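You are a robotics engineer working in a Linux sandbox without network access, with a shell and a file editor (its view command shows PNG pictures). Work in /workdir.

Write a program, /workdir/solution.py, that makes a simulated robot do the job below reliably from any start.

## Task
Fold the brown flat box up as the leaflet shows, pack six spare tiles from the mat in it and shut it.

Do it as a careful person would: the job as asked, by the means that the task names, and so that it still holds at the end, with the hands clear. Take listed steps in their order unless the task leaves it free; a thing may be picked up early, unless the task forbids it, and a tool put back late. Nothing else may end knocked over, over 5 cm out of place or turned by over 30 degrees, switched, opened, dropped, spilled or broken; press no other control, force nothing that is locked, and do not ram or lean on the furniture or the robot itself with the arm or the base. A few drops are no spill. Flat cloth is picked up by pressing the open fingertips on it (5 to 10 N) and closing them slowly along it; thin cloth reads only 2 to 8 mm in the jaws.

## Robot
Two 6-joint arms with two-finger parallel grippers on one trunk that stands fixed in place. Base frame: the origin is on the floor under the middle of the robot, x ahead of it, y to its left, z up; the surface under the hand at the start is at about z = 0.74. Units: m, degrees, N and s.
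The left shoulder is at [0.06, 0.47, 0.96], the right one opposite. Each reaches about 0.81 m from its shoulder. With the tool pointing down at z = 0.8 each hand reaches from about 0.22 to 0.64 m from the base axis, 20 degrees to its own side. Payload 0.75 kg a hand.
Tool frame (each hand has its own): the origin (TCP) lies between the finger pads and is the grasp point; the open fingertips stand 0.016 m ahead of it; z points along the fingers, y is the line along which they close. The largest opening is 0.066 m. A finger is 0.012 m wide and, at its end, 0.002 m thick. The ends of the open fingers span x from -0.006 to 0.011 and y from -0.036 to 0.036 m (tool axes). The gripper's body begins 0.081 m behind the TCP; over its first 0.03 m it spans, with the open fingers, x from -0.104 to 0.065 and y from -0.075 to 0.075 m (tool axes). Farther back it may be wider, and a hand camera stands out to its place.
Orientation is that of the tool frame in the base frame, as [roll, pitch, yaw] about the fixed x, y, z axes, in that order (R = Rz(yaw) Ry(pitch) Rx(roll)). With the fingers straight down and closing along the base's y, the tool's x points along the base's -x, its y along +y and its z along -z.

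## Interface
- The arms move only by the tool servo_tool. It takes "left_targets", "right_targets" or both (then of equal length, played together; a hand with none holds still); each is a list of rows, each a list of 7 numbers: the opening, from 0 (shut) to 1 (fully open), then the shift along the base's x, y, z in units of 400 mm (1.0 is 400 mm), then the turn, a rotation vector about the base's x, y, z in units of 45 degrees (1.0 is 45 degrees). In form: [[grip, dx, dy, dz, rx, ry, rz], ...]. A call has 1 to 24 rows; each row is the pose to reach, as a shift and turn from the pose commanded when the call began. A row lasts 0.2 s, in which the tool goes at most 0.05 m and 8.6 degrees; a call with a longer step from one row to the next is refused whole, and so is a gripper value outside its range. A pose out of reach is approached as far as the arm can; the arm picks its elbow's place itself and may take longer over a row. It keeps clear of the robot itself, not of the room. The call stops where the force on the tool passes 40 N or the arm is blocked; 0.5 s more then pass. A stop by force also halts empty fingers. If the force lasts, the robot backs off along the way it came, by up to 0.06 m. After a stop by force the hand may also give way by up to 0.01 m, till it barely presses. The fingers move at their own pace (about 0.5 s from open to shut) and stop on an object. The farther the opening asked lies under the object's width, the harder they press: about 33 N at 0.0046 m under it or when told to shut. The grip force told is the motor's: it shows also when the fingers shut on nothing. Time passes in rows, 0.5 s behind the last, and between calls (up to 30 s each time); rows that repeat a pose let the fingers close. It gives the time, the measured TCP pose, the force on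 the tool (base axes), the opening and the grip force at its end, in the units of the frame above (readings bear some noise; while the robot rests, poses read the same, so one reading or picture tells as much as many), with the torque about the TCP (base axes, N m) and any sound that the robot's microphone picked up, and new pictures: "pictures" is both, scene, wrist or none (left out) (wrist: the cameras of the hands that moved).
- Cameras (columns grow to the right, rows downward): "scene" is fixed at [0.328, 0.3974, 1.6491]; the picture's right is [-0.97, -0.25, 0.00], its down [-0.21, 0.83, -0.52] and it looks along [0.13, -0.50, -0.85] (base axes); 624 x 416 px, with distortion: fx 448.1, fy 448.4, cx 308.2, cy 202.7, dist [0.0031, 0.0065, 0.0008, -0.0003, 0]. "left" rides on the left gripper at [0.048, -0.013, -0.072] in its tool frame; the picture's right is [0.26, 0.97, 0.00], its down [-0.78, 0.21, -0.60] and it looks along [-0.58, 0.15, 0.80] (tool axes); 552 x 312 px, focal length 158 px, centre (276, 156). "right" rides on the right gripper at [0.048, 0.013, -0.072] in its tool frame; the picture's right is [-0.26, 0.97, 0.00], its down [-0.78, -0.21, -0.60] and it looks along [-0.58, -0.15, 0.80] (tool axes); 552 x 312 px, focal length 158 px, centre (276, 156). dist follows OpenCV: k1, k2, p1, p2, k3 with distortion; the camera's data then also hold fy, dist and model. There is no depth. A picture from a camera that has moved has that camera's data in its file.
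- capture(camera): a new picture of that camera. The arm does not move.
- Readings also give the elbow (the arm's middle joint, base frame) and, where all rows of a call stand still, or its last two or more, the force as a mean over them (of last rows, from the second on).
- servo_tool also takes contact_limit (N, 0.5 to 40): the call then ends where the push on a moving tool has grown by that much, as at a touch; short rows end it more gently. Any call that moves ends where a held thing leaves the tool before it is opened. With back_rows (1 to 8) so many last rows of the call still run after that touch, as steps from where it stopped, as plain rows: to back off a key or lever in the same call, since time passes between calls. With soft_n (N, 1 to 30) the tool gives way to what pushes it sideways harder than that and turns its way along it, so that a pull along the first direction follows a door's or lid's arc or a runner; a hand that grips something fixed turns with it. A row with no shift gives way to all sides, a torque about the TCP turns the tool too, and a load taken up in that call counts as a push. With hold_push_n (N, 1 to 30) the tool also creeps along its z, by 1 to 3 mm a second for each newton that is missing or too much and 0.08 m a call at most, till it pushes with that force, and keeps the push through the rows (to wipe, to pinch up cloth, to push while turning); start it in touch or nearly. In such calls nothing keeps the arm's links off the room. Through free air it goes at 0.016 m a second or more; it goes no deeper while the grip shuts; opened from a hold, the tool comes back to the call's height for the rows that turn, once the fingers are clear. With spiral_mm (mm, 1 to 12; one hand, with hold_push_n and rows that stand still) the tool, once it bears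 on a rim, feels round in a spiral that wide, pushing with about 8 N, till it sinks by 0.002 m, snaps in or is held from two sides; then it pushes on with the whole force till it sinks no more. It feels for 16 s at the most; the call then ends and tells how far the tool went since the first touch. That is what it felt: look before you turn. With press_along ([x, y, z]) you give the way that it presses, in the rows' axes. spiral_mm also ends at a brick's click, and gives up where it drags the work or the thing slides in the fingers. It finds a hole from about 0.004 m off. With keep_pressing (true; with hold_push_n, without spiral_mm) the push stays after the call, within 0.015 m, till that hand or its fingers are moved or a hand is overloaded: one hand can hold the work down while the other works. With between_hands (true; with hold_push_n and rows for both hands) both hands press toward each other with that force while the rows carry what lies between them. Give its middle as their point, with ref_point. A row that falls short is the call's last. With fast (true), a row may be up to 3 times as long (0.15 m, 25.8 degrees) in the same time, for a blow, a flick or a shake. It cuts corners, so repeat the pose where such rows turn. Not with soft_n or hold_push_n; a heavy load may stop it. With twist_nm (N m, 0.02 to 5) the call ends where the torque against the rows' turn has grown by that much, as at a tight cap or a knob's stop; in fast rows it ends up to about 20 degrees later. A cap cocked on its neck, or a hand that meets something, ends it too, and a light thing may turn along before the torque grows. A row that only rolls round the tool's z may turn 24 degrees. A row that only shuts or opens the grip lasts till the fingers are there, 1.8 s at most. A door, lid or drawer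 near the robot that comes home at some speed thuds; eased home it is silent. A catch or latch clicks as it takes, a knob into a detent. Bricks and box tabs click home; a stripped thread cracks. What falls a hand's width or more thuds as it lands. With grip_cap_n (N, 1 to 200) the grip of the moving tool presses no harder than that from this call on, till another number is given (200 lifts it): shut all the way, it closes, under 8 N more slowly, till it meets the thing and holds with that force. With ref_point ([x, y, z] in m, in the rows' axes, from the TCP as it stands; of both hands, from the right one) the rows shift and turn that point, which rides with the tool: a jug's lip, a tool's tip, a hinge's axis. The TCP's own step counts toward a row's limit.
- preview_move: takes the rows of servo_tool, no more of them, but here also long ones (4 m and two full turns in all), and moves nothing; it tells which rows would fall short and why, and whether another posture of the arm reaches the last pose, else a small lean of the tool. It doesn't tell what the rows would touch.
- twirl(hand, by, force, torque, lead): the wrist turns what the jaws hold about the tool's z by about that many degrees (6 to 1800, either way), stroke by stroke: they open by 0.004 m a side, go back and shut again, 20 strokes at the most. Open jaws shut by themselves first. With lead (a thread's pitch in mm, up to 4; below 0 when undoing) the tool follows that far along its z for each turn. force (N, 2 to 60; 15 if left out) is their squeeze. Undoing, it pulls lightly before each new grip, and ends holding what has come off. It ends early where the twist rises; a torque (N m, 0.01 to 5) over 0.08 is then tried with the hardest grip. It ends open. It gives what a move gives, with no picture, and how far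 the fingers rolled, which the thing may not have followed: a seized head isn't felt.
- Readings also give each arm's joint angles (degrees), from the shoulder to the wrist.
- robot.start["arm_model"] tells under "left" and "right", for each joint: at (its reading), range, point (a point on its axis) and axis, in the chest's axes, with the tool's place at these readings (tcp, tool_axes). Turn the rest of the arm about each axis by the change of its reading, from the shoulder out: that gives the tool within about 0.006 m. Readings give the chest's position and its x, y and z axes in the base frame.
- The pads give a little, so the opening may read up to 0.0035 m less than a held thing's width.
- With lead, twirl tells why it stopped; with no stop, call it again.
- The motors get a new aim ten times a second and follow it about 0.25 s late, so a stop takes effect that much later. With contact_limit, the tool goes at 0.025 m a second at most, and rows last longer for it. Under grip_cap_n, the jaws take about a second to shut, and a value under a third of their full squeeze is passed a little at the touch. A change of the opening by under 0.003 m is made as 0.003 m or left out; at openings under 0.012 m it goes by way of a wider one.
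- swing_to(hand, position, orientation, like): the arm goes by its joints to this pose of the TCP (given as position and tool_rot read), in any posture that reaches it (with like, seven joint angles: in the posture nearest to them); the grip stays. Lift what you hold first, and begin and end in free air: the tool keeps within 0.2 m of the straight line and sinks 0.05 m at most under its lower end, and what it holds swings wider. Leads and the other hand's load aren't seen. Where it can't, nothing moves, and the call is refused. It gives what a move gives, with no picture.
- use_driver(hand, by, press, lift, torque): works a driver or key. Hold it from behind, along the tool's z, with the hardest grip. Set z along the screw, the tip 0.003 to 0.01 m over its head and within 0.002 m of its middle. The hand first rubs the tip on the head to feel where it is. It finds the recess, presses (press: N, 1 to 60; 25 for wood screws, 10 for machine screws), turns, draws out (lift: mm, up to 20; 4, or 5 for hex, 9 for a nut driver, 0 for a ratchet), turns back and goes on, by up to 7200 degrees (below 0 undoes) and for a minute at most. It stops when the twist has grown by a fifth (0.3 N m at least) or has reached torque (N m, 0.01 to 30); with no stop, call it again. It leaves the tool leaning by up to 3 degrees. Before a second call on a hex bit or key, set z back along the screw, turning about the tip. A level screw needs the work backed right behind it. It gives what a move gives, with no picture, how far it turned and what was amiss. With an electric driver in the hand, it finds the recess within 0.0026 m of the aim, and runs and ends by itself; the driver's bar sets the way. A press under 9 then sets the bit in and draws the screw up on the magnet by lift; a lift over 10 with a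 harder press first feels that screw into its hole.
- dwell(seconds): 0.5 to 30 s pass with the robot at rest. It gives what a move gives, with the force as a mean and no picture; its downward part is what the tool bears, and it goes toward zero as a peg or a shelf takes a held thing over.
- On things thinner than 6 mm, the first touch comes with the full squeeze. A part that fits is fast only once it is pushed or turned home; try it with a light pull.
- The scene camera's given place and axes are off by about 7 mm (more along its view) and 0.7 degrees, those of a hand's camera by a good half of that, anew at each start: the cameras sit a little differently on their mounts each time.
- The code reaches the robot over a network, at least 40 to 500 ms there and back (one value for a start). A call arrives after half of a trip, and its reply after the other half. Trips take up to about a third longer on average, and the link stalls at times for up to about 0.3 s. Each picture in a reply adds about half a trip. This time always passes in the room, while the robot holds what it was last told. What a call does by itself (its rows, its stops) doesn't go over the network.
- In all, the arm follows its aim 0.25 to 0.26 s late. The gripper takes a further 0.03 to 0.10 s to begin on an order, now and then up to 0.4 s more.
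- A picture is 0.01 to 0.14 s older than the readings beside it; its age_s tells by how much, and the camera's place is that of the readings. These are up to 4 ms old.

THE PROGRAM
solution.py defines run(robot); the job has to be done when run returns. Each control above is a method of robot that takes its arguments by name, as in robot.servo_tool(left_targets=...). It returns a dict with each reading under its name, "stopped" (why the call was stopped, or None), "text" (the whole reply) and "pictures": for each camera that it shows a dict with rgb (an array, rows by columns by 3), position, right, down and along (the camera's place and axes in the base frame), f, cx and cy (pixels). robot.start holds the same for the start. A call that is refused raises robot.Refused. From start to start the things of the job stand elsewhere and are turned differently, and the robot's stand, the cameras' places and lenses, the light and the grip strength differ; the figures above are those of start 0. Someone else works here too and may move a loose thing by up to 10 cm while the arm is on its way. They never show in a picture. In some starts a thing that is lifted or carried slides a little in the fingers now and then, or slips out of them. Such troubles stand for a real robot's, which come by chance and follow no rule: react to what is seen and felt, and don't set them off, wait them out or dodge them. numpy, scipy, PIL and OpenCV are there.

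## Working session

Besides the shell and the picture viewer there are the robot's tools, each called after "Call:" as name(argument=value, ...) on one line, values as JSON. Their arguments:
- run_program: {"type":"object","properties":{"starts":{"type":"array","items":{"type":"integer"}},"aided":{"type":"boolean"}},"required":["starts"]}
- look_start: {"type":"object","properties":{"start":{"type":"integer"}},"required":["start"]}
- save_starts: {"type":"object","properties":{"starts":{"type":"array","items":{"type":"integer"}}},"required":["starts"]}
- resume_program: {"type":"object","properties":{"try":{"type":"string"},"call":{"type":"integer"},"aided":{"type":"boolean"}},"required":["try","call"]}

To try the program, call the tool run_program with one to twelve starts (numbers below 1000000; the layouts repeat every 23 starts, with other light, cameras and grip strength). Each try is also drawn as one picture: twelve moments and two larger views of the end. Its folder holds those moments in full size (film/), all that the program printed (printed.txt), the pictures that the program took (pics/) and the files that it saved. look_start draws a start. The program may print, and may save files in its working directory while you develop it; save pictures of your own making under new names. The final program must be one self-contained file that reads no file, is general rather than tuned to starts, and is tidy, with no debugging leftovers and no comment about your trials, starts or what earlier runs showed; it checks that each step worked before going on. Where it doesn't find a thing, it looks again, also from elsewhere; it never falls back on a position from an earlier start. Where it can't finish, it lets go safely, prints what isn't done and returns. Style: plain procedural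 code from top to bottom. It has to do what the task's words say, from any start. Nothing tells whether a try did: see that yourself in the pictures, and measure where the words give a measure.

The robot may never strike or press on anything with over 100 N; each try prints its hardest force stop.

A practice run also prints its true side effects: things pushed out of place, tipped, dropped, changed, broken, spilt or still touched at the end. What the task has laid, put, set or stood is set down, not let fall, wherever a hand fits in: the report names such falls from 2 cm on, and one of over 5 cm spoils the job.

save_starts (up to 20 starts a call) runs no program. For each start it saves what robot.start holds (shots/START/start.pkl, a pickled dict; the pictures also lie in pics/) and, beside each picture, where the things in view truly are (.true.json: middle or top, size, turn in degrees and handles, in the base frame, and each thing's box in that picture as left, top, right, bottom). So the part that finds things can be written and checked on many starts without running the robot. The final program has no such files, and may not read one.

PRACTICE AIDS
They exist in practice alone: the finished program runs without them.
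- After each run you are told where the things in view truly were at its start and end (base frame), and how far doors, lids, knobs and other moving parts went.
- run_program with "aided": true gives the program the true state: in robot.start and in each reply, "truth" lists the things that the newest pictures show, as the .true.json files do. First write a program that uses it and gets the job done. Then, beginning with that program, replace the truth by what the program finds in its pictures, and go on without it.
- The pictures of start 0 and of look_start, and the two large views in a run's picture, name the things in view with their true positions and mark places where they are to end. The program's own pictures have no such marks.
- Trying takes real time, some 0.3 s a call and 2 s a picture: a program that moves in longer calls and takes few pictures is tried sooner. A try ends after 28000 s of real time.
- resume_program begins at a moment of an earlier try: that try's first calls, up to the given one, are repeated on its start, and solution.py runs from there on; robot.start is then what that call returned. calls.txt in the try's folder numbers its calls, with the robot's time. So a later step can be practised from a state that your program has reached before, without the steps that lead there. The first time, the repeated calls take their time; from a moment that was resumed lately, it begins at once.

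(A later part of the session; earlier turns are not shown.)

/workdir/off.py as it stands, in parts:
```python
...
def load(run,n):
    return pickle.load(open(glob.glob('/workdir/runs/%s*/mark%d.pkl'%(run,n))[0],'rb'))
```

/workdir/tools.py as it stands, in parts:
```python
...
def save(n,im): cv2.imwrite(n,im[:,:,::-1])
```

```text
truly, at the start (base frame, m): brown flat box middle [0.379, -0.144, 0.741], turned -96.0 degrees; spare tile middle [0.334, 0.159, 0.757], turned 7.0 degrees; brown flat box inside top [0.381, -0.144, 0.743], turned -96.0 degrees; spare tile middle [0.409, 0.333, 0.757], turned -2.0 degrees; spare tile middle [0.414, 0.248, 0.757], turned 10.0 degrees; spare tile middle [0.418, 0.163, 0.757], turned -3.0 degrees; spare tile middle [0.33, 0.244, 0.757], turned 5.0 degrees; spare tile middle [0.325, 0.329, 0.757], turned 0.0 degrees; brown flat box left front ear middle [0.293, -0.012, 0.741], turned to -0.0 degrees (shut 90.0, open 0.0); mat middle [0.372, 0.246, 0.744], turned 3.0 degrees; brown flat box front wall middle [0.284, -0.134, 0.741], turned to -0.0 degrees (shut 90.0, open 0.0); brown flat box wall top middle [0.259, -0.132, 0.741], turned to -0.0 degrees (shut 90.0, open 0.0); brown flat box inner wall middle [0.235, -0.13, 0.741], turned to 0.0 degrees (shut 90.0, open 0.0); brown flat box left side middle [0.391, -0.021, 0.741], turned to 0.0 degrees (shut 90.0, open 0.0); brown flat box left back ear middle [0.485, -0.03, 0.741], turned to 0.0 degrees (shut 90.0, open 0.0); brown flat box right front ear middle [0.27, -0.257, 0.741], turned to -0.0 degrees (shut 90.0, open 0.0)
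truly, at the end (base frame, m): brown flat box inside top [0.355, -0.174, 0.743], turned -139.0 degrees; brown flat box right lid wing middle [0.281, -0.238, 0.765], turned to 87.5 degrees (shut 90.0, open 0.0); brown flat box right side middle [0.276, -0.238, 0.763], turned to 89.4 degrees (shut 90.0, open 0.0); mat middle [0.372, 0.246, 0.744], turned 3.0 degrees; brown flat box back wall middle [0.402, -0.229, 0.763], turned to 90.0 degrees (shut 90.0, open 0.0); brown flat box lid middle [0.357, -0.176, 0.781], turned to 92.7 degrees (shut 90.0, open 0.0); brown flat box wall top middle [0.307, -0.118, 0.784], turned to 91.4 degrees (shut 90.0, open 0.0); brown flat box lid flap middle [0.312, -0.124, 0.761], turned to 87.4 degrees (shut 90.0, open 0.0); brown flat box inner wall middle [0.31, -0.121, 0.763], turned to 87.8 degrees (shut 90.0, open 0.0); brown flat box front wall middle [0.305, -0.116, 0.763], turned to 89.3 degrees (shut 90.0, open 0.0); brown flat box left side middle [0.431, -0.106, 0.763], turned to 89.4 degrees (shut 90.0, open 0.0); orange work t-shirt middle [0.562, -0.719, 0.784], its own corners (two of the hem, then the upper outer ends) [[0.57, -0.812, 0.743], [0.544, -0.708, 0.742], [0.691, -0.799, 0.752], [0.503, -0.787, 0.741]], the middle of its top edge [0.594, -0.608, 0.745], 12% lying open
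truly, parts that move: brown flat box left front ear turns from 90 (shut) to 0 (open) degrees: -0 at the start, -6.7 to 156.3 on the way, 89.5 at the end; brown flat box front wall turns from 90 (shut) to 0 (open) degrees: -0 at the start, -1.4 to 91.9 on the way, 89.3 at the end; brown flat box wall top turns from 90 (shut) to 0 (open) degrees: -0 at the start, -0.2 to 110.1 on the way, 91.4 at the end; brown flat box inner wall turns from 90 (shut) to 0 (open) degrees: 0 at the start, -5 to 107.9 on the way, 87.8 at the end; brown flat box left side turns from 90 (shut) to 0 (open) degrees: 0 at the start, 0 to 137.7 on the way, 89.4 at the end; brown flat box left back ear turns from 90 (shut) to 0 (open) degrees: 0 at the start, -6.6 to 154.3 on the way, 89.6 at the end; brown flat box right front ear turns from 90 (shut) to 0 (open) degrees: -0 at the start, -12.2 to 159.1 on the way, 89.5 at the end; brown flat box right side turns from 90 (shut) to 0 (open) degrees: 0 at the start, 0 to 140.4 on the way, 89.4 at the end

start 203: the program ran to its end; ended at 1789 s after 1076 calls; force stops 0; side effects: none; picture: runs/097_start203/film.png
truly, at the start (base frame, m): brown flat box middle [0.405, -0.041, 0.741], turned -161.0 degrees; spare tile middle [0.488, 0.224, 0.757], turned 106.0 degrees; brown flat box inside top [0.406, -0.043, 0.743], turned -161.0 degrees; spare tile middle [0.322, 0.188, 0.757], turned 99.0 degrees; spare tile middle [0.405, 0.206, 0.757], turned 104.0 degrees; spare tile middle [0.304, 0.27, 0.757], turned 97.0 degrees; spare tile middle [0.387, 0.288, 0.757], turned 109.0 degrees; spare tile middle [0.47, 0.306, 0.757], turned 96.0 degrees; brown flat box right front ear middle [0.257, 0.011, 0.741],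 turned to -0.0 degrees (shut 90.0, open 0.0); brown flat box front wall middle [0.374, 0.049, 0.741], turned to -0.0 degrees (shut 90.0, open 0.0); brown flat box wall top middle [0.366, 0.073, 0.741], turned to -0.0 degrees (shut 90.0, open 0.0); brown flat box right side middle [0.289, -0.081, 0.741], turned to 0.0 degrees (shut 90.0, open 0.0); brown flat box inner wall middle [0.358, 0.096, 0.741], turned to 0.0 degrees (shut 90.0, open 0.0); brown flat box right back ear middle [0.32, -0.171, 0.741], turned to 0.0 degrees (shut 90.0, open 0.0); brown flat box back wall middle [0.436, -0.132, 0.741], turned to -0.0 degrees (shut 90.0, open 0.0); brown flat box left front ear middle [0.49, 0.091, 0.741], turned to -0.0 degrees (shut 90.0, open 0.0)
truly, at the end (base frame, m): brown flat box inside top [0.35, -0.161, 0.743], turned -141.0 degrees; brown flat box right lid wing middle [0.275, -0.224, 0.765], turned to 87.5 degrees (shut 90.0, open 0.0); brown flat box right side middle [0.27, -0.224, 0.763], turned to 89.4 degrees (shut 90.0, open 0.0); mat middle [0.396, 0.247, 0.744], turned 102.0 degrees; brown flat box back wall middle [0.396, -0.217, 0.763], turned to 90.0 degrees (shut 90.0, open 0.0); brown flat box lid middle [0.352, -0.164, 0.781], turned to 92.7 degrees (shut 90.0, open 0.0); brown flat box wall top middle [0.304, -0.105, 0.784], turned to 91.4 degrees (shut 90.0, open 0.0); brown flat box lid flap middle [0.309, -0.11, 0.761], turned to 87.4 degrees (shut 90.0, open 0.0); brown flat box inner wall middle [0.307, -0.108, 0.763], turned to 87.6 degrees (shut 90.0, open 0.0); orange work t-shirt middle [0.513, -0.618, 0.782], its own corners (two of the hem, then the upper outer ends) [[0.52, -0.712, 0.743], [0.494, -0.608, 0.742], [0.643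, -0.697, 0.752], [0.453, -0.687, 0.741]], the middle of its top edge [0.544, -0.508, 0.745], 12% lying open; brown flat box front wall middle [0.302, -0.102, 0.763], turned to 89.3 degrees (shut 90.0, open 0.0); brown flat box left side middle [0.428, -0.096, 0.763], turned to 89.4 degrees (shut 90.0, open 0.0)
truly, parts that move: brown flat box right front ear turns from 90 (shut) to 0 (open) degrees: -0 at the start, -9.7 to 157.3 on the way, 89.5 at the end; brown flat box front wall turns from 90 (shut) to 0 (open) degrees: -0 at the start, -5.6 to 91.4 on the way, 89.3 at the end; brown flat box wall top turns from 90 (shut) to 0 (open) degrees: -0 at the start, -0.2 to 107.2 on the way, 91.4 at the end; brown flat box right side turns from 90 (shut) to 0 (open) degrees: 0 at the start, 0 to 139.1 on the way, 89.4 at the end; brown flat box inner wall turns from 90 (shut) to 0 (open) degrees: 0 at the start, -4.8 to 107.4 on the way, 87.6 at the end; brown flat box right back ear turns from 90 (shut) to 0 (open) degrees: 0 at the start, -9.7 to 159.2 on the way, 89.6 at the end; brown flat box back wall turns from 90 (shut) to 0 (open) degrees: -0 at the start, -0.3 to 90.6 on the way, 90 at the end; brown flat box left front ear turns from 90 (shut) to 0 (open) degrees: -0 at the start, -1.9 to 158.5 on the way, 89.5 at the end

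start 204: the program ran to its end; ended at 1815 s after 1076 calls; force stops 0; side effects: none; picture: runs/097_start204/film.png
truly, at the start (base frame, m): brown flat box middle [0.332, -0.088, 0.741], turned 176.0 degrees; spare tile middle [0.38, 0.284, 0.757], turned 119.0 degrees; brown flat box inside top [0.331, -0.09, 0.743], turned 176.0 degrees; spare tile middle [0.333, 0.174, 0.757], turned 109.0 degrees; spare tile middle [0.459, 0.316, 0.757], turned 106.0 degrees; spare tile middle [0.412, 0.206, 0.757], turned 114.0 degrees; spare tile middle [0.302, 0.252, 0.757], turned 107.0 degrees; spare tile middle [0.491, 0.238, 0.757], turned 116.0 degrees; mat middle [0.396, 0.245, 0.744], turned 112.0 degrees; brown flat box front wall middle [0.338, 0.007, 0.741], turned to -0.0 degrees (shut 90.0, open 0.0); brown flat box wall top middle [0.339, 0.032, 0.741], turned to -0.0 degrees (shut 90.0, open 0.0); brown flat box right front ear middle [0.215, 0.017, 0.741], turned to -0.0 degrees (shut 90.0, open 0.0); brown flat box inner wall middle [0.341, 0.057, 0.741], turned to 0.0 degrees (shut 90.0, open 0.0); brown flat box right side middle [0.209, -0.08, 0.741], turned to 0.0 degrees (shut 90.0, open 0.0); brown flat box back wall middle [0.325, -0.184, 0.741], turned to -0.0 degrees (shut 90.0, open 0.0); brown flat box left front ear middle [0.461, 0.002, 0.741], turned to -0.0 degrees (shut 90.0, open 0.0)
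truly, at the end (base frame, m): brown flat box inside top [0.347, -0.171, 0.743], turned -142.0 degrees; brown flat box right lid wing middle [0.27, -0.231, 0.765], turned to 87.5 degrees (shut 90.0, open 0.0); brown flat box right side middle [0.265, -0.232, 0.763], turned to 89.4 degrees (shut 90.0, open 0.0); mat middle [0.396, 0.245, 0.744], turned 112.0 degrees; brown flat box back wall middle [0.391, -0.228, 0.763], turned to 90.3 degrees (shut 90.0, open 0.0); brown flat box lid middle [0.349, -0.173, 0.781], turned to 92.4 degrees (shut 90.0, open 0.0); brown flat box wall top middle [0.302, -0.113, 0.784], turned to 91.9 degrees (shut 90.0, open 0.0); brown flat box lid flap middle [0.307, -0.119, 0.761], turned to 87.8 degrees (shut 90.0, open 0.0); brown flat box inner wall middle [0.305, -0.116, 0.763], turned to 87.1 degrees (shut 90.0, open 0.0); brown flat box front wall middle [0.3, -0.111, 0.763], turned to 89.3 degrees (shut 90.0, open 0.0); orange work t-shirt middle [0.512, -0.667, 0.782], its own corners (two of the hem, then the upper outer ends) [[0.52, -0.762, 0.743], [0.494, -0.658, 0.742], [0.642, -0.748, 0.752], [0.453, -0.737, 0.741]], the middle of its top edge [0.544, -0.558, 0.745], 12% lying open; brown flat box left side middle [0.426, -0.107, 0.763], turned to 89.4 degrees (shut 90.0, open 0.0)
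truly, parts that move: brown flat box front wall turns from 90 (shut) to 0 (open) degrees: -0 at the start, -1.4 to 89.9 on the way, 89.3 at the end; brown flat box wall top turns from 90 (shut) to 0 (open) degrees: -0 at the start, -0.2 to 109.2 on the way, 91.9 at the end; brown flat box right front ear turns from 90 (shut) to 0 (open) degrees: -0 at the start, -2.9 to 157.7 on the way, 89.5 at the end; brown flat box inner wall turns from 90 (shut) to 0 (open) degrees: 0 at the start, -4.4 to 108.8 on the way, 87.1 at the end; brown flat box right side turns from 90 (shut) to 0 (open) degrees: 0 at the start, 0 to 141.9 on the way, 89.4 at the end; brown flat box back wall turns from 90 (shut) to 0 (open) degrees: -0 at the start, -0.3 to 90.6 on the way, 90.3 at the end; brown flat box left front ear turns from 90 (shut) to 0 (open) degrees: -0 at the start, -7.2 to 156.8 on the way, 89.5 at the end; brown flat box lid turns from 90 (shut) to 0 (open) degrees: 0 at the start, 0 to 92.4 on the way, 92.4 at the end

start 205: the program ran to its end; ended at 1831 s after 949 calls; force stops 0; side effects: none; picture: runs/097_start205/film.png
truly, at the start (base frame, m): brown flat box middle [0.443, -0.14, 0.741], turned 166.0 degrees; spare tile middle [0.372, 0.229, 0.757], turned 79.0 degrees; brown flat box inside top [0.443, -0.141, 0.743], turned 166.0 degrees; spare tile middle [0.541, 0.212, 0.757], turned 78.0 degrees; spare tile middle [0.363, 0.146, 0.757], turned 81.0 degrees; spare tile middle [0.448, 0.137, 0.757], turned 86.0 degrees; spare tile middle [0.532, 0.128, 0.757], turned 88.0 degrees; spare tile middle [0.456, 0.221, 0.757], turned 91.0 degrees; mat middle [0.452, 0.179, 0.744], turned 84.0 degrees; brown flat box right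 side middle [0.324, -0.11, 0.741], turned to 0.0 degrees (shut 90.0, open 0.0); brown flat box right front ear middle [0.347, -0.015, 0.741], turned to -0.0 degrees (shut 90.0, open 0.0); brown flat box right back ear middle [0.301, -0.202, 0.741], turned to 0.0 degrees (shut 90.0, open 0.0); brown flat box front wall middle [0.466, -0.047, 0.741], turned to -0.0 degrees (shut 90.0, open 0.0); brown flat box wall top middle [0.472, -0.023, 0.741], turned to -0.0 degrees (shut 90.0, open 0.0); brown flat box inner wall middle [0.478, 0.001, 0.741], turned to 0.0 degrees (shut 90.0, open 0.0); brown flat box back wall middle [0.42, -0.233, 0.741], turned to -0.0 degrees (shut 90.0, open 0.0)
truly, at the end (base frame, m): brown flat box inside top [0.35, -0.168, 0.743], turned -141.0 degrees; brown flat box right lid wing middle [0.275, -0.231, 0.765], turned to 87.4 degrees (shut 90.0, open 0.0); brown flat box right side middle [0.27, -0.231, 0.763], turned to 89.4 degrees (shut 90.0, open 0.0); brown flat box back wall middle [0.396, -0.225, 0.763], turned to 89.9 degrees (shut 90.0, open 0.0); mat middle [0.452, 0.179, 0.744], turned 84.0 degrees; brown flat box lid middle [0.352, -0.171, 0.781], turned to 92.8 degrees (shut 90.0, open 0.0); brown flat box wall top middle [0.304, -0.112, 0.784], turned to 91.2 degrees (shut 90.0, open 0.0); brown flat box lid flap middle [0.309, -0.118, 0.761], turned to 87.3 degrees (shut 90.0, open 0.0); brown flat box inner wall middle [0.307, -0.115, 0.763], turned to 87.8 degrees (shut 90.0, open 0.0); brown flat box front wall middle [0.302, -0.109, 0.763], turned to 89.3 degrees (shut 90.0, open 0.0); brown flat box left lid wing middle [0.427, -0.108, 0.765], turned to 87.4 degrees (shut 90.0, open 0.0); brown flat box left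 side middle [0.428, -0.103, 0.763], turned to 89.4 degrees (shut 90.0, open 0.0); orange work t-shirt middle [0.562, -0.718, 0.784], its own corners (two of the hem, then the upper outer ends) [[0.57, -0.812, 0.743], [0.544, -0.708, 0.742], [0.691, -0.799, 0.752], [0.503, -0.787, 0.741]], the middle of its top edge [0.594, -0.608, 0.745], 12% lying open
truly, parts that move: brown flat box right side turns from 90 (shut) to 0 (open) degrees: 0 at the start, 0 to 139.5 on the way, 89.4 at the end; brown flat box right front ear turns from 90 (shut) to 0 (open) degrees: -0 at the start, -9.9 to 157.1 on the way, 89.5 at the end; brown flat box right back ear turns from 90 (shut) to 0 (open) degrees: 0 at the start, -9.9 to 157.6 on the way, 89.5 at the end; brown flat box front wall turns from 90 (shut) to 0 (open) degrees: -0 at the start, -1.4 to 93.5 on the way, 89.3 at the end; brown flat box wall top turns from 90 (shut) to 0 (open) degrees: -0 at the start, -0.2 to 109.2 on the way, 91.2 at the end; brown flat box inner wall turns from 90 (shut) to 0 (open) degrees: 0 at the start, -4.6 to 107.9 on the way, 87.8 at the end; brown flat box back wall turns from 90 (shut) to 0 (open) degrees: -0 at the start, -0.6 to 90.6 on the way, 89.9 at the end; brown flat box lid turns from 90 (shut) to 0 (open) degrees: 0 at the start, 0 to 92.8 on the way, 92.8 at the end

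start 206: the program ran to its end; ended at 1681 s after 963 calls; force stops 0; side effects: none; picture: runs/097_start206/film.png
truly, at the start (base frame, m): brown flat box middle [0.405, -0.144, 0.741], turned 140.0 degrees; spare tile middle [0.467, 0.195, 0.757], turned 9.0 degrees; brown flat box inside top [0.403, -0.145, 0.743], turned 140.0 degrees; spare tile middle [0.385, 0.107, 0.757], turned 6.0 degrees; spare tile middle [0.469, 0.11, 0.757], turned -4.0 degrees; spare tile middle [0.38, 0.277, 0.757], turned -1.0 degrees; spare tile middle [0.383, 0.192, 0.757], turned 4.0 degrees; spare tile middle [0.464, 0.28, 0.757], turned -3.0 degrees; brown flat box right side middle [0.311, -0.064, 0.741], turned to 0.0 degrees (shut 90.0, open 0.0); brown flat box right back ear middle [0.249, -0.136, 0.741], turned to 0.0 degrees (shut 90.0, open 0.0); brown flat box right front ear middle [0.374, 0.011, 0.741], turned to -0.0 degrees (shut 90.0, open 0.0); brown flat box back wall middle [0.343, -0.217, 0.741], turned to -0.0 degrees (shut 90.0, open 0.0); brown flat box right lid wing middle [0.196, -0.214, 0.741], turned to 0.0 degrees (shut 90.0, open 0.0); brown flat box front wall middle [0.467, -0.071, 0.741], turned to -0.0 degrees (shut 90.0, open 0.0); brown flat box wall top middle [0.483, -0.052, 0.741], turned to -0.0 degrees (shut 90.0, open 0.0); brown flat box inner wall middle [0.498, -0.033, 0.741], turned to 0.0 degrees (shut 90.0, open 0.0)
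truly, at the end (base frame, m): brown flat box inside top [0.341, -0.162, 0.743], turned -138.0 degrees; brown flat box right lid wing middle [0.27, -0.229, 0.765], turned to 87.5 degrees (shut 90.0, open 0.0); brown flat box right side middle [0.265, -0.229, 0.763], turned to 89.4 degrees (shut 90.0, open 0.0); mat middle [0.425, 0.193, 0.744], turned 2.0 degrees; brown flat box back wall middle [0.39, -0.216, 0.763], turned to 89.9 degrees (shut 90.0, open 0.0); brown flat box lid middle [0.344, -0.165, 0.781], turned to 92.8 degrees (shut 90.0, open 0.0); brown flat box wall top middle [0.292, -0.108, 0.784], turned to 92.2 degrees (shut 90.0, open 0.0); brown flat box lid flap middle [0.297, -0.114, 0.761], turned to 87.3 degrees (shut 90.0, open 0.0); brown flat box inner wall middle [0.295, -0.111, 0.763], turned to 86.9 degrees (shut 90.0, open 0.0); brown flat box front wall middle [0.29, -0.106, 0.763], turned to 89.3 degrees (shut 90.0, open 0.0); brown flat box left side middle [0.415, -0.092, 0.763], turned to 89.4 degrees (shut 90.0, open 0.0); orange work t-shirt middle [0.562, -0.718, 0.784], its own corners (two of the hem, then the upper outer ends) [[0.57, -0.812, 0.743], [0.544, -0.708, 0.742], [0.691, -0.799, 0.752], [0.503, -0.787, 0.741]], the middle of its top edge [0.594, -0.608, 0.745], 12% lying open
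truly, parts that move: brown flat box right side turns from 90 (shut) to 0 (open) degrees: 0 at the start, 0 to 139.9 on the way, 89.4 at the end; brown flat box right back ear turns from 90 (shut) to 0 (open) degrees: 0 at the start, -11.4 to 158.1 on the way, 89.5 at the end; brown flat box right front ear turns from 90 (shut) to 0 (open) degrees: -0 at the start, -11.4 to 157.3 on the way, 89.5 at the end; brown flat box back wall turns from 90 (shut) to 0 (open) degrees: -0 at the start, -0.6 to 90.6 on the way, 89.9 at the end; brown flat box right lid wing turns from 90 (shut) to 0 (open) degrees: 0 at the start, 0 to 129.4 on the way, 87.5 at the end; brown flat box front wall turns from 90 (shut) to 0 (open) degrees: -0 at the start, -1.7 to 92.8 on the way, 89.3 at the end; brown flat box wall top turns from 90 (shut) to 0 (open) degrees: -0 at the start, -0.2 to 109.8 on the way, 92.2 at the end; brown flat box inner wall turns from 90 (shut) to 0 (open) degrees: 0 at the start, -4.5 to 107.6 on the way, 86.9 at the end

start 207: the program ran to its end; ended at 1818 s after 1108 calls; force stops 0; side effects: none; picture: runs/097_start207/film.png
truly, at the start (base frame, m): brown flat box middle [0.436, -0.271, 0.741], turned 171.0 degrees; spare tile middle [0.39, 0.055, 0.757], turned -7.0 degrees; brown flat box inside top [0.436, -0.273, 0.743], turned 171.0 degrees; spare tile middle [0.473, 0.04, 0.757], turned -17.0 degrees; spare tile middle [0.489, 0.123, 0.757], turned -4.0 degrees; spare tile middle [0.505, 0.207, 0.757], turned -16.0 degrees; spare tile middle [0.406, 0.139, 0.757], turned -9.0 degrees; spare tile middle [0.422, 0.222, 0.757], turned -14.0 degrees; mat middle [0.448, 0.131, 0.744], turned -11.0 degrees; brown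 flat box right front ear middle [0.33, -0.156, 0.741], turned to -0.0 degrees (shut 90.0, open 0.0); brown flat box right side middle [0.315, -0.252, 0.741], turned to 0.0 degrees (shut 90.0, open 0.0); brown flat box front wall middle [0.451, -0.177, 0.741], turned to -0.0 degrees (shut 90.0, open 0.0); brown flat box wall top middle [0.455, -0.152, 0.741], turned to -0.0 degrees (shut 90.0, open 0.0); brown flat box inner wall middle [0.459, -0.128, 0.741], turned to 0.0 degrees (shut 90.0, open 0.0); brown flat box right back ear middle [0.3, -0.346, 0.741], turned to 0.0 degrees (shut 90.0, open 0.0); brown flat box back wall middle [0.421, -0.366, 0.741], turned to -0.0 degrees (shut 90.0, open 0.0)
truly, at the end (base frame, m): brown flat box inside top [0.345, -0.152, 0.743], turned -140.0 degrees; brown flat box right lid wing middle [0.271, -0.217, 0.765], turned to 87.4 degrees (shut 90.0, open 0.0); brown flat box right side middle [0.266, -0.217, 0.763], turned to 89.4 degrees (shut 90.0, open 0.0); brown flat box back wall middle [0.392, -0.208, 0.763], turned to 89.6 degrees (shut 90.0, open 0.0); mat middle [0.448, 0.131, 0.744], turned -11.0 degrees; brown flat box lid middle [0.347, -0.155, 0.781], turned to 93.2 degrees (shut 90.0, open 0.0); brown flat box wall top middle [0.298, -0.097, 0.785], turned to 87.7 degrees (shut 90.0, open 0.0); brown flat box lid flap middle [0.303, -0.102, 0.761], turned to 86.9 degrees (shut 90.0, open 0.0); brown flat box inner wall middle [0.3, -0.1, 0.764], turned to 91.3 degrees (shut 90.0, open 0.0); brown flat box front wall middle [0.296, -0.094, 0.763], turned to 89.3 degrees (shut 90.0, open 0.0); brown flat box left side middle [0.421, -0.085, 0.763], turned to 89.4 degrees (shut 90.0, open 0.0)
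truly, parts that move: brown flat box right front ear turns from 90 (shut) to 0 (open) degrees: -0 at the start, -15.5 to 159.1 on the way, 89.5 at the end; brown flat box right side turns from 90 (shut) to 0 (open) degrees: 0 at the start, 0 to 142.1 on the way, 89.4 at the end; brown flat box front wall turns from 90 (shut) to 0 (open) degrees: -0 at the start, -1.3 to 94.3 on the way, 89.3 at the end; brown flat box wall top turns from 90 (shut) to 0 (open) degrees: -0 at the start, -0.2 to 100.7 on the way, 87.7 at the end; brown flat box inner wall turns from 90 (shut) to 0 (open) degrees: 0 at the start, -5.4 to 108.6 on the way, 91.3 at the end; brown flat box right back ear turns from 90 (shut) to 0 (open) degrees: 0 at the start, -15.5 to 158.3 on the way, 89.5 at the end; brown flat box back wall turns from 90 (shut) to 0 (open) degrees: -0 at the start, -0.6 to 90.6 on the way, 89.6 at the end; brown flat box lid turns from 90 (shut) to 0 (open) degrees: -0 at the start, -0 to 93.2 on the way, 93.2 at the end

start 208: the program ran to its end; ended at 1807 s after 910 calls; force stops 1, the hardest at 40 N; side effects: none; picture: runs/097_start208/film.png
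truly, at the start (base frame, m): brown flat box middle [0.419, -0.244, 0.741], turned 141.0 degrees; spare tile middle [0.459, 0.21, 0.757], turned 0.0 degrees; brown flat box inside top [0.418, -0.245, 0.743], turned 141.0 degrees; spare tile middle [0.382, 0.118, 0.757], turned 7.0 degrees; spare tile middle [0.375, 0.203, 0.757], turned 2.0 degrees; spare tile middle [0.388, 0.033, 0.757], turned 9.0 degrees; spare tile middle [0.472, 0.04, 0.757], turned -1.0 degrees; spare tile middle [0.465, 0.125, 0.757], turned 12.0 degrees; mat middle [0.423, 0.122, 0.744], turned 5.0 degrees; brown flat box right side middle [0.324, -0.166, 0.741], turned to 0.0 degrees (shut 90.0, open 0.0); brown flat box right front ear middle [0.386, -0.09, 0.741], turned to -0.0 degrees (shut 90.0, open 0.0); brown flat box front wall middle [0.48, -0.17, 0.741], turned to -0.0 degrees (shut 90.0, open 0.0); brown flat box wall top middle [0.495, -0.15, 0.741], turned to -0.0 degrees (shut 90.0, open 0.0); brown flat box right back ear middle [0.263, -0.239, 0.741], turned to 0.0 degrees (shut 90.0, open 0.0); brown flat box back wall middle [0.358, -0.318, 0.741], turned to 0.0 degrees (shut 90.0, open 0.0); brown flat box inner wall middle [0.511, -0.132, 0.741], turned to 0.0 degrees (shut 90.0, open 0.0)
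truly, at the end (base frame, m): brown flat box inside top [0.342, -0.166, 0.743], turned -141.0 degrees; brown flat box right lid wing middle [0.267, -0.229, 0.765], turned to 87.5 degrees (shut 90.0, open 0.0); brown flat box right side middle [0.262, -0.229, 0.763], turned to 89.4 degrees (shut 90.0, open 0.0); brown flat box back wall middle [0.387, -0.223, 0.763], turned to 90.2 degrees (shut 90.0, open 0.0); brown flat box lid middle [0.344, -0.169, 0.781], turned to 92.5 degrees (shut 90.0, open 0.0); mat middle [0.423, 0.122, 0.744], turned 5.0 degrees; brown flat box wall top middle [0.296, -0.11, 0.784], turned to 92.4 degrees (shut 90.0, open 0.0); brown flat box lid flap middle [0.301, -0.116, 0.761], turned to 87.7 degrees (shut 90.0, open 0.0); brown flat box inner wall middle [0.298, -0.113, 0.763], turned to 86.7 degrees (shut 90.0, open 0.0); brown flat box front wall middle [0.294, -0.107, 0.763], turned to 89.3 degrees (shut 90.0, open 0.0); brown flat box left side middle [0.42, -0.101, 0.763], turned to 89.4 degrees (shut 90.0, open 0.0)
truly, parts that move: brown flat box right side turns from 90 (shut) to 0 (open) degrees: 0 at the start, 0 to 138.9 on the way, 89.4 at the end; brown flat box right front ear turns from 90 (shut) to 0 (open) degrees: -0 at the start, -9.2 to 157.1 on the way, 89.5 at the end; brown flat box front wall turns from 90 (shut) to 0 (open) degrees: -0 at the start, -2.5 to 90.3 on the way, 89.3 at the end; brown flat box wall top turns from 90 (shut) to 0 (open) degrees: -0 at the start, -0.2 to 108.1 on the way, 92.4 at the end; brown flat box right back ear turns from 90 (shut) to 0 (open) degrees: 0 at the start, -9.2 to 158.5 on the way, 89.7 at the end; brown flat box back wall turns from 90 (shut) to 0 (open) degrees: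 0 at the start, -0.3 to 90.6 on the way, 90.2 at the end; brown flat box inner wall turns from 90 (shut) to 0 (open) degrees: 0 at the start, -4.7 to 107.9 on the way, 86.7 at the end; brown flat box lid turns from 90 (shut) to 0 (open) degrees: 0 at the start, 0 to 92.5 on the way, 92.5 at the end

start 209: the program ran to its end; ended at 1960 s after 1166 calls; force stops 2, the hardest at 40 N; side effects: none; picture: runs/097_start209/film.png
truly, at the start (base frame, m): brown flat box middle [0.391, -0.255, 0.741], turned -108.0 degrees; spare tile middle [0.404, 0.017, 0.757], turned 145.0 degrees; brown flat box inside top [0.393, -0.256, 0.743], turned -108.0 degrees; spare tile middle [0.333, 0.062, 0.757], turned 143.0 degrees; spare tile middle [0.379, 0.134, 0.757], turned 155.0 degrees; spare tile middle [0.45, 0.088, 0.757], turned 150.0 degrees; spare tile middle [0.495, 0.16, 0.757], turned 152.0 degrees; spare tile middle [0.424, 0.205, 0.757], turned 142.0 degrees; brown flat box front wall middle [0.3, -0.225, 0.741], turned to -0.0 degrees (shut 90.0, open 0.0); brown flat box wall top middle [0.277, -0.217, 0.741], turned to -0.0 degrees (shut 90.0, open 0.0); brown flat box left side middle [0.43, -0.138, 0.741], turned to 0.0 degrees (shut 90.0, open 0.0); brown flat box left front ear middle [0.337, -0.108, 0.741], turned to -0.0 degrees (shut 90.0, open 0.0); brown flat box inner wall middle [0.253, -0.209, 0.741], turned to -0.0 degrees (shut 90.0, open 0.0); mat middle [0.414, 0.111, 0.744], turned 148.0 degrees; brown flat box back wall middle [0.482, -0.285, 0.741], turned to -0.0 degrees (shut 90.0, open 0.0); brown flat box left back ear middle [0.52, -0.168, 0.741], turned to 0.0 degrees (shut 90.0, open 0.0)
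truly, at the end (base frame, m): brown flat box inside top [0.355, -0.175, 0.743], turned -141.0 degrees; brown flat box right lid wing middle [0.279, -0.237, 0.765], turned to 87.4 degrees (shut 90.0, open 0.0); brown flat box right side middle [0.274, -0.237, 0.763], turned to 89.4 degrees (shut 90.0, open 0.0); brown flat box back wall middle [0.4, -0.231, 0.763], turned to 90.3 degrees (shut 90.0, open 0.0); brown flat box lid middle [0.357, -0.177, 0.781], turned to 92.5 degrees (shut 90.0, open 0.0); mat middle [0.414, 0.111, 0.744], turned 148.0 degrees; brown flat box wall top middle [0.309, -0.118, 0.784], turned to 92.8 degrees (shut 90.0, open 0.0); brown flat box lid flap middle [0.314, -0.124, 0.761], turned to 87.8 degrees (shut 90.0, open 0.0); brown flat box inner wall middle [0.312, -0.121, 0.763], turned to 86.3 degrees (shut 90.0, open 0.0); brown flat box front wall middle [0.307, -0.115, 0.763], turned to 89.3 degrees (shut 90.0, open 0.0); brown flat box left side middle [0.433, -0.11, 0.763], turned to 89.9 degrees (shut 90.0, open 0.0)
truly, parts that move: brown flat box front wall turns from 90 (shut) to 0 (open) degrees: -0 at the start, -1.6 to 89.9 on the way, 89.3 at the end; brown flat box wall top turns from 90 (shut) to 0 (open) degrees: -0 at the start, -0.2 to 107 on the way, 92.8 at the end; brown flat box left side turns from 90 (shut) to 0 (open) degrees: 0 at the start, 0 to 137.7 on the way, 89.9 at the end; brown flat box left front ear turns from 90 (shut) to 0 (open) degrees: -0 at the start, -6.6 to 156.1 on the way, 89.5 at the end; brown flat box inner wall turns from 90 (shut) to 0 (open) degrees: -0 at the start, -4.1 to 108.5 on the way, 86.3 at the end; brown flat box back wall turns from 90 (shut) to 0 (open) degrees: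 -0 at the start, -0.3 to 90.6 on the way, 90.3 at the end; brown flat box left back ear turns from 90 (shut) to 0 (open) degrees: 0 at the start, -6.6 to 157.8 on the way, 89.8 at the end; brown flat box right side turns from 90 (shut) to 0 (open) degrees: 0 at the start, 0 to 138.9 on the way, 89.4 at the end

start 210: the program ran to its end; ended at 1686 s after 982 calls; force stops 0; side effects: none; picture: runs/097_start210/film.png
truly, at the start (base frame, m): brown flat box middle [0.39, -0.268, 0.741], turned -178.0 degrees; spare tile middle [0.467, 0.156, 0.757], turned -43.0 degrees; brown flat box inside top [0.39, -0.27, 0.743], turned -178.0 degrees; spare tile middle [0.296, 0.074, 0.757], turned -34.0 degrees; spare tile middle [0.415, 0.089, 0.757], turned -31.0 degrees; spare tile middle [0.362, 0.023, 0.757], turned -44.0 degrees; spare tile middle [0.349, 0.141, 0.757], turned -36.0 degrees; spare tile middle [0.401, 0.208, 0.757], turned -41.0 degrees; brown flat box wall top middle [0.385, -0.148, 0.741], turned to -0.0 degrees (shut 90.0, open 0.0); brown flat box inner wall middle [0.384, -0.124, 0.741], turned to 0.0 degrees (shut 90.0, open 0.0); brown flat box front wall middle [0.386, -0.173, 0.741], turned to -0.0 degrees (shut 90.0, open 0.0); brown flat box left front ear middle [0.508, -0.165, 0.741], turned to -0.0 degrees (shut 90.0, open 0.0); brown flat box right front ear middle [0.263, -0.176, 0.741], turned to -0.0 degrees (shut 90.0, open 0.0); brown flat box left side middle [0.513, -0.263, 0.741], turned to 0.0 degrees (shut 90.0, open 0.0); brown flat box right side middle [0.267, -0.274, 0.741], turned to 0.0 degrees (shut 90.0, open 0.0); brown flat box back wall middle [0.394, -0.364, 0.741], turned to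 -0.0 degrees (shut 90.0, open 0.0)
truly, at the end (base frame, m): brown flat box inside top [0.359, -0.164, 0.743], turned -141.0 degrees; brown flat box right lid wing middle [0.284, -0.227, 0.765], turned to 87.4 degrees (shut 90.0, open 0.0); brown flat box right side middle [0.279, -0.227, 0.763], turned to 89.4 degrees (shut 90.0, open 0.0); brown flat box back wall middle [0.405, -0.221, 0.763], turned to 89.8 degrees (shut 90.0, open 0.0); mat middle [0.382, 0.115, 0.744], turned -38.0 degrees; brown flat box lid middle [0.361, -0.167, 0.781], turned to 93.0 degrees (shut 90.0, open 0.0); brown flat box wall top middle [0.314, -0.108, 0.784], turned to 90.8 degrees (shut 90.0, open 0.0); brown flat box lid flap middle [0.318, -0.114, 0.761], turned to 87.2 degrees (shut 90.0, open 0.0); brown flat box inner wall middle [0.316, -0.111, 0.763], turned to 88.3 degrees (shut 90.0, open 0.0); brown flat box front wall middle [0.311, -0.105, 0.763], turned to 89.3 degrees (shut 90.0, open 0.0); brown flat box left side middle [0.437, -0.099, 0.763], turned to 89.4 degrees (shut 90.0, open 0.0)
truly, parts that move: brown flat box wall top turns from 90 (shut) to 0 (open) degrees: -0 at the start, -0.1 to 99.6 on the way, 90.8 at the end; brown flat box inner wall turns from 90 (shut) to 0 (open) degrees: 0 at the start, -5.5 to 107.4 on the way, 88.3 at the end; brown flat box front wall turns from 90 (shut) to 0 (open) degrees: -0 at the start, -1.4 to 91.9 on the way, 89.3 at the end; brown flat box left front ear turns from 90 (shut) to 0 (open) degrees: -0 at the start, -9.8 to 156.5 on the way, 89.5 at the end; brown flat box right front ear turns from 90 (shut) to 0 (open) degrees: -0 at the start, -16.4 to 158.7 on the way, 89.5 at the end; brown flat box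 left side turns from 90 (shut) to 0 (open) degrees: 0 at the start, 0 to 141.2 on the way, 89.4 at the end; brown flat box right side turns from 90 (shut) to 0 (open) degrees: 0 at the start, 0 to 142.1 on the way, 89.4 at the end; brown flat box back wall turns from 90 (shut) to 0 (open) degrees: -0 at the start, -0.6 to 90.6 on the way, 89.8 at the end
```

```bash
cd /workdir; cmp solution.py final_v1.py && echo same; ls runs | tail -20; for d in runs/097_*; do echo "== $d"; cat $d/printed.txt | head -5; wc -l $d/calls.txt; done
```

```text
same
096_start125
096_start128
096_start129
096_start131
096_start133
096_start135
096_start137
096_start138
097_start122
097_start200
097_start201
097_start202
097_start203
097_start204
097_start205
097_start206
097_start207
097_start208
097_start209
097_start210
== runs/097_start122
1087 runs/097_start122/calls.txt
== runs/097_start200
1056 runs/097_start200/calls.txt
== runs/097_start201
1021 runs/097_start201/calls.txt
== runs/097_start202
1045 runs/097_start202/calls.txt
== runs/097_start203
1076 runs/097_start203/calls.txt
== runs/097_start204
1076 runs/097_start204/calls.txt
== runs/097_start205
949 runs/097_start205/calls.txt
== runs/097_start206
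963 runs/097_start206/calls.txt
== runs/097_start207
1108 runs/097_start207/calls.txt
== runs/097_start208
910 runs/097_start208/calls.txt
== runs/097_start209
1166 runs/097_start209/calls.txt
== runs/097_start210
982 runs/097_start210/calls.txt
```

```bash
cd /workdir; ls runs/097_start122; ls runs/097_start122/pics | tail; ls runs/097_start122/film; head -5 runs/097_start122/calls.txt | cut -c1-300
```

```text
calls.txt
film
film.png
pics
printed.txt
solution.py
976_left.json
976_left.png
977_left.json
977_left.png
979_left.json
979_left.png
981_left.json
981_left.png
994_right.json
994_right.png
00_0s.png
01_66s.png
02_119s.png
03_232s.png
04_295s.png
05_499s.png
06_604s.png
07_816s.png
08_1004s.png
09_1369s.png
10_1600s.png
11_1870s.png
1 2.9 s servo_tool
2 3.8 s servo_tool
3 4.7 s servo_tool
4 4.9 s capture
5 6.3 s servo_tool
```

View /workdir/runs/097_start122/film.png

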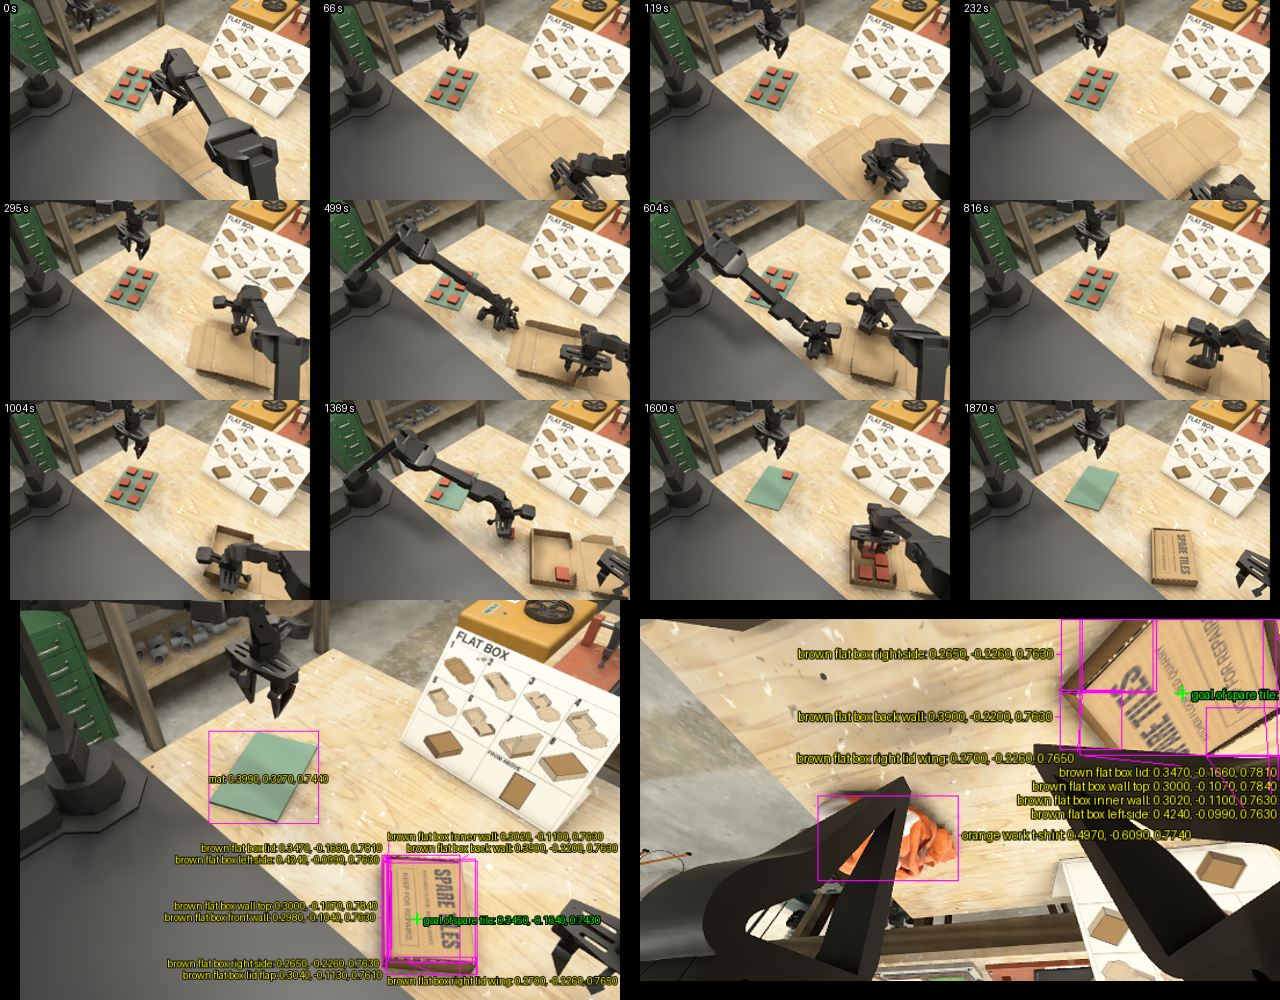

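```bash
cd /workdir; for d in runs/097_*; do echo "== $d"; grep -v -E '^[0-9]+ [0-9.]+ s [a-z_]+$' $d/calls.txt | cut -c1-200 | sed -E 's/^[0-9]+ [0-9.]+ s //' | sort | uniq -c | sort -rn | head; done
```

```text
== runs/097_start122
== runs/097_start200
== runs/097_start201
== runs/097_start202
== runs/097_start203
== runs/097_start204
== runs/097_start205
== runs/097_start206
== runs/097_start207
== runs/097_start208
== runs/097_start209
== runs/097_start210
```

```bash
cd /workdir; grep -n "^def " solution.py | wc -l; grep -n "def check_tiles" -A60 solution.py | head -150; sed -n '/^def run/,$p' solution.py
```

```text
164
1706:def check_tiles(rig):
1707-    """Looks into the box from above and notes which of its places hold a tile.
1708-    Returns the tiles that lie elsewhere in it."""
1709-    x, y = box_pose(rig)[:2, 3]
1710-    park(rig, 'left')
1711-    travel(rig, 'right', frame([x - 30, y - 10, 930], DOWN), FULL_GAP)
1712-    inspect(rig, 'right')
1713-    rig.tiles = find_tiles(rig, 'right', look(rig, 'right'), (x, y), 110, 1)
1714-    stowed = [tile for tile in rig.tiles if clears_lid(rig, tile)]
1715-    rig.packed = [slot for slot in SLOTS if any(in_slot(rig, tile, slot) for tile in stowed)]
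1716-    return [tile for tile in rig.tiles if inside(rig, tile) and loose(rig, tile)]
1717-
1718-
1719-def next_move(rig, strays):
1720-    """A tile that lies astray in the box, or None if there is none, and the place to fill next.
1721-    Upset tiles come first."""
1722-    def cost(move):
1723-        tile, spot = move[0], slot_place(rig, move[1])
1724-        in_the_way = sum(apart(other, spot) < 46 for other in strays if other is not tile)
1725-        return apart(tile, spot) + 200 * in_the_way - 900 * (tile[3] == UPSET)
1726-
1727-    empty = [slot for slot in SLOTS if slot not in rig.packed]
1728-    return min(((tile, slot) for tile in strays for slot in empty), key=cost, default=(None, empty[0]))
1729-
1730-
1731-def pack_tiles(rig):
1732-    """The left hand brings each tile from the mat to where the right hand reaches it;
1733-    the right hand lays it in the box."""
1734-    move_box(rig, (390, -215, 214))
1735-    rig.missed = []
1736-    for _ in range(20):
1737-        strays = check_tiles(rig)
1738-        if len(rig.packed) == len(SLOTS):
1739-            return
1740-        tile, slot = next_move(rig, strays)
1741-        goal = slot_place(rig, slot)
1742-        if strays and (squarely_near(tile, goal, 35) or tile[3] != UPSET and misses(rig, tile)):
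1743-            drag_tile(rig, tile, goal)
1744-            rig.missed = [spot for spot in rig.missed if not inside(rig, spot)]
1745-            continue
1746-        rig.ferry = ferry_spot(rig)
1747-        if not strays:
1748-            tile = search_tile(rig)
1749-        if apart(tile, rig.arms['right'].points[1]) > 570:
1750-            park(rig, 'right')
1751-            if not carry_tile(rig, 'left', tile, rig.ferry, (1, 3)):
1752-                continue
1753-            tile = rig.ferry
1754-        park(rig, 'left')
1755-        carry_tile(rig, 'right', tile, goal, (slot[2], slot[2] + 2))
1756-    raise Unfinished('only %d tiles are in the box' % len(rig.packed))
1757-
1758-
1759-# ---------------------------------------------------------------- the lid
1760-def at_back(xz, axis, flip=1):
1761-    """The right hand behind the box, its fingertips at x, z from the back wall's hinge; in the box's frame."""
1762-    return frame([0, 74, THICK / 2], turn([0, 0, 90])) @ across(*xz, axis, flip)
1763-
1764-
1765-def at_tuck(back):
1766-    return at_back(polar(21, 65 + back, polar(181.3, back)), 65 + 0.85 * back)
def run(robot):
    rig = set_up(robot)
    for index, (_, step, *arguments) in enumerate(STEPS):
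        amiss = attempt(rig, step, *arguments)
        if amiss:
            print('Not done: %s (%s).' % (', '.join(name for name, *_ in STEPS[index:]), amiss))
            break
    attempt(rig, stand_clear)
```

```bash
cd /workdir; for d in runs/097_*; do echo "== $d $(ls $d/pics/*.png | wc -l)"; ls $d/pics/*.png | xargs -n1 basename | sort -n | tail -22 | tr '\n' ' '; echo; done
```

```text
== runs/097_start122 168
1010_right.png 1011_right.png 1016_left.png 1017_left.png 1021_left.png 1024_left.png 1037_right.png 1048_right.png 1049_right.png 1051_right.png 1059_right.png 1060_right.png 1066_right.png 1071_left.png 1080_right.png 1088_right.png 1095_right.png 1098_left.png 1104_left.png 1120_left.png 1139_right.png 1145_right.png 
== runs/097_start200 141
926_left.png 947_right.png 961_right.png 962_right.png 967_left.png 968_left.png 972_left.png 976_left.png 994_right.png 1009_right.png 1010_right.png 1013_right.png 1020_right.png 1025_left.png 1034_right.png 1045_right.png 1051_right.png 1054_left.png 1059_left.png 1083_left.png 1110_right.png 1118_right.png 
== runs/097_start201 146
924_left.png 937_right.png 953_right.png 954_right.png 960_left.png 961_left.png 964_left.png 966_left.png 982_right.png 996_right.png 997_right.png 1001_right.png 1006_right.png 1010_left.png 1018_right.png 1027_right.png 1035_right.png 1038_left.png 1041_left.png 1055_left.png 1075_right.png 1082_right.png 
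== runs/097_start202 141
934_left.png 950_right.png 965_right.png 966_right.png 977_right.png 978_right.png 984_left.png 989_right.png 992_right.png 1006_right.png 1007_right.png 1010_right.png 1018_right.png 1022_left.png 1031_right.png 1039_right.png 1046_right.png 1049_left.png 1054_left.png 1071_left.png 1097_right.png 1106_right.png 
== runs/097_start203 152
968_left.png 986_right.png 999_right.png 1000_right.png 1006_left.png 1007_left.png 1010_left.png 1013_left.png 1027_right.png 1039_right.png 1040_right.png 1044_right.png 1051_right.png 1056_left.png 1064_right.png 1075_right.png 1081_right.png 1084_left.png 1089_left.png 1104_left.png 1131_right.png 1138_right.png 
== runs/097_start204 147
962_left.png 980_right.png 994_right.png 995_right.png 1001_left.png 1002_left.png 1005_left.png 1009_left.png 1028_right.png 1040_right.png 1041_right.png 1044_right.png 1050_right.png 1054_left.png 1062_right.png 1075_right.png 1081_right.png 1084_left.png 1089_left.png 1105_left.png 1129_right.png 1137_right.png 
== runs/097_start205 134
867_right.png 868_right.png 872_left.png 873_left.png 876_left.png 878_left.png 893_right.png 906_right.png 907_right.png 910_right.png 918_right.png 919_right.png 926_right.png 932_left.png 941_right.png 950_right.png 956_right.png 960_left.png 965_left.png 980_left.png 1001_right.png 1009_right.png 
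== runs/097_start206 136
878_right.png 879_right.png 885_left.png 886_left.png 889_left.png 893_left.png 910_right.png 921_right.png 922_right.png 924_right.png 931_right.png 933_right.png 941_right.png 947_left.png 956_right.png 965_right.png 971_right.png 975_left.png 979_left.png 996_left.png 1016_right.png 1023_right.png 
== runs/097_start207 160
990_right.png 991_right.png 998_left.png 999_left.png 1001_left.png 1004_left.png 1018_right.png 1034_right.png 1035_right.png 1039_right.png 1046_right.png 1051_left.png 1060_right.png 1072_right.png 1078_right.png 1081_left.png 1085_left.png 1101_left.png 1131_right.png 1138_left.png 1157_right.png 1165_right.png 
== runs/097_start208 131
806_left.png 821_right.png 832_right.png 833_right.png 839_left.png 840_left.png 842_left.png 846_left.png 861_right.png 874_right.png 875_right.png 878_right.png 884_right.png 890_left.png 898_right.png 907_right.png 912_right.png 915_left.png 921_left.png 938_left.png 963_right.png 971_right.png 
== runs/097_start209 153
1058_right.png 1059_right.png 1066_left.png 1067_left.png 1069_left.png 1073_left.png 1092_right.png 1104_right.png 1105_right.png 1109_right.png 1115_right.png 1116_right.png 1122_right.png 1127_left.png 1137_right.png 1148_right.png 1155_right.png 1158_left.png 1163_left.png 1188_left.png 1219_right.png 1228_right.png 
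== runs/097_start210 134
873_left.png 877_left.png 892_right.png 907_right.png 908_right.png 914_left.png 915_left.png 919_left.png 935_right.png 948_right.png 949_right.png 952_right.png 957_right.png 962_left.png 971_right.png 981_right.png 986_right.png 989_left.png 994_left.png 1011_left.png 1034_right.png 1041_right.png 
```

```bash
cd /workdir; cat > lastcheck.py <<'E'
import sys,glob,json,os
import numpy as np
from PIL import Image, ImageDraw
run=sys.argv[1]
ims=[]
for d in sorted(glob.glob(f'runs/{run}_start*')):
    fs=sorted(glob.glob(d+'/pics/*_right.json'),key=lambda f:int(os.path.basename(f).split('_')[0]))
    sel=[]
    for f in fs:
        j=json.load(open(f))
        p=j.get('position'); a=j.get('along')
        if 0.985<p[2]<1.015 and a[2]<-0.75 and a[0]>0.5: sel.append(f)
    f=sel[-1]
    im=Image.open(f.replace('.json','.png')).convert('RGB').crop((160,60,420,260)).resize((390,300),Image.LANCZOS)
    ImageDraw.Draw(im).text((4,4),os.path.basename(d)+' '+os.path.basename(f),fill=(255,255,0))
    ims.append(im)
W=Image.new('RGB',(390*4,300*((len(ims)+3)//4)))
for i,im in enumerate(ims): W.paste(im,(390*(i%4),300*(i//4)))
W.save('/tmp/lastcheck.png')
E
python3 lastcheck.py 097
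```

```text
(no output)
```

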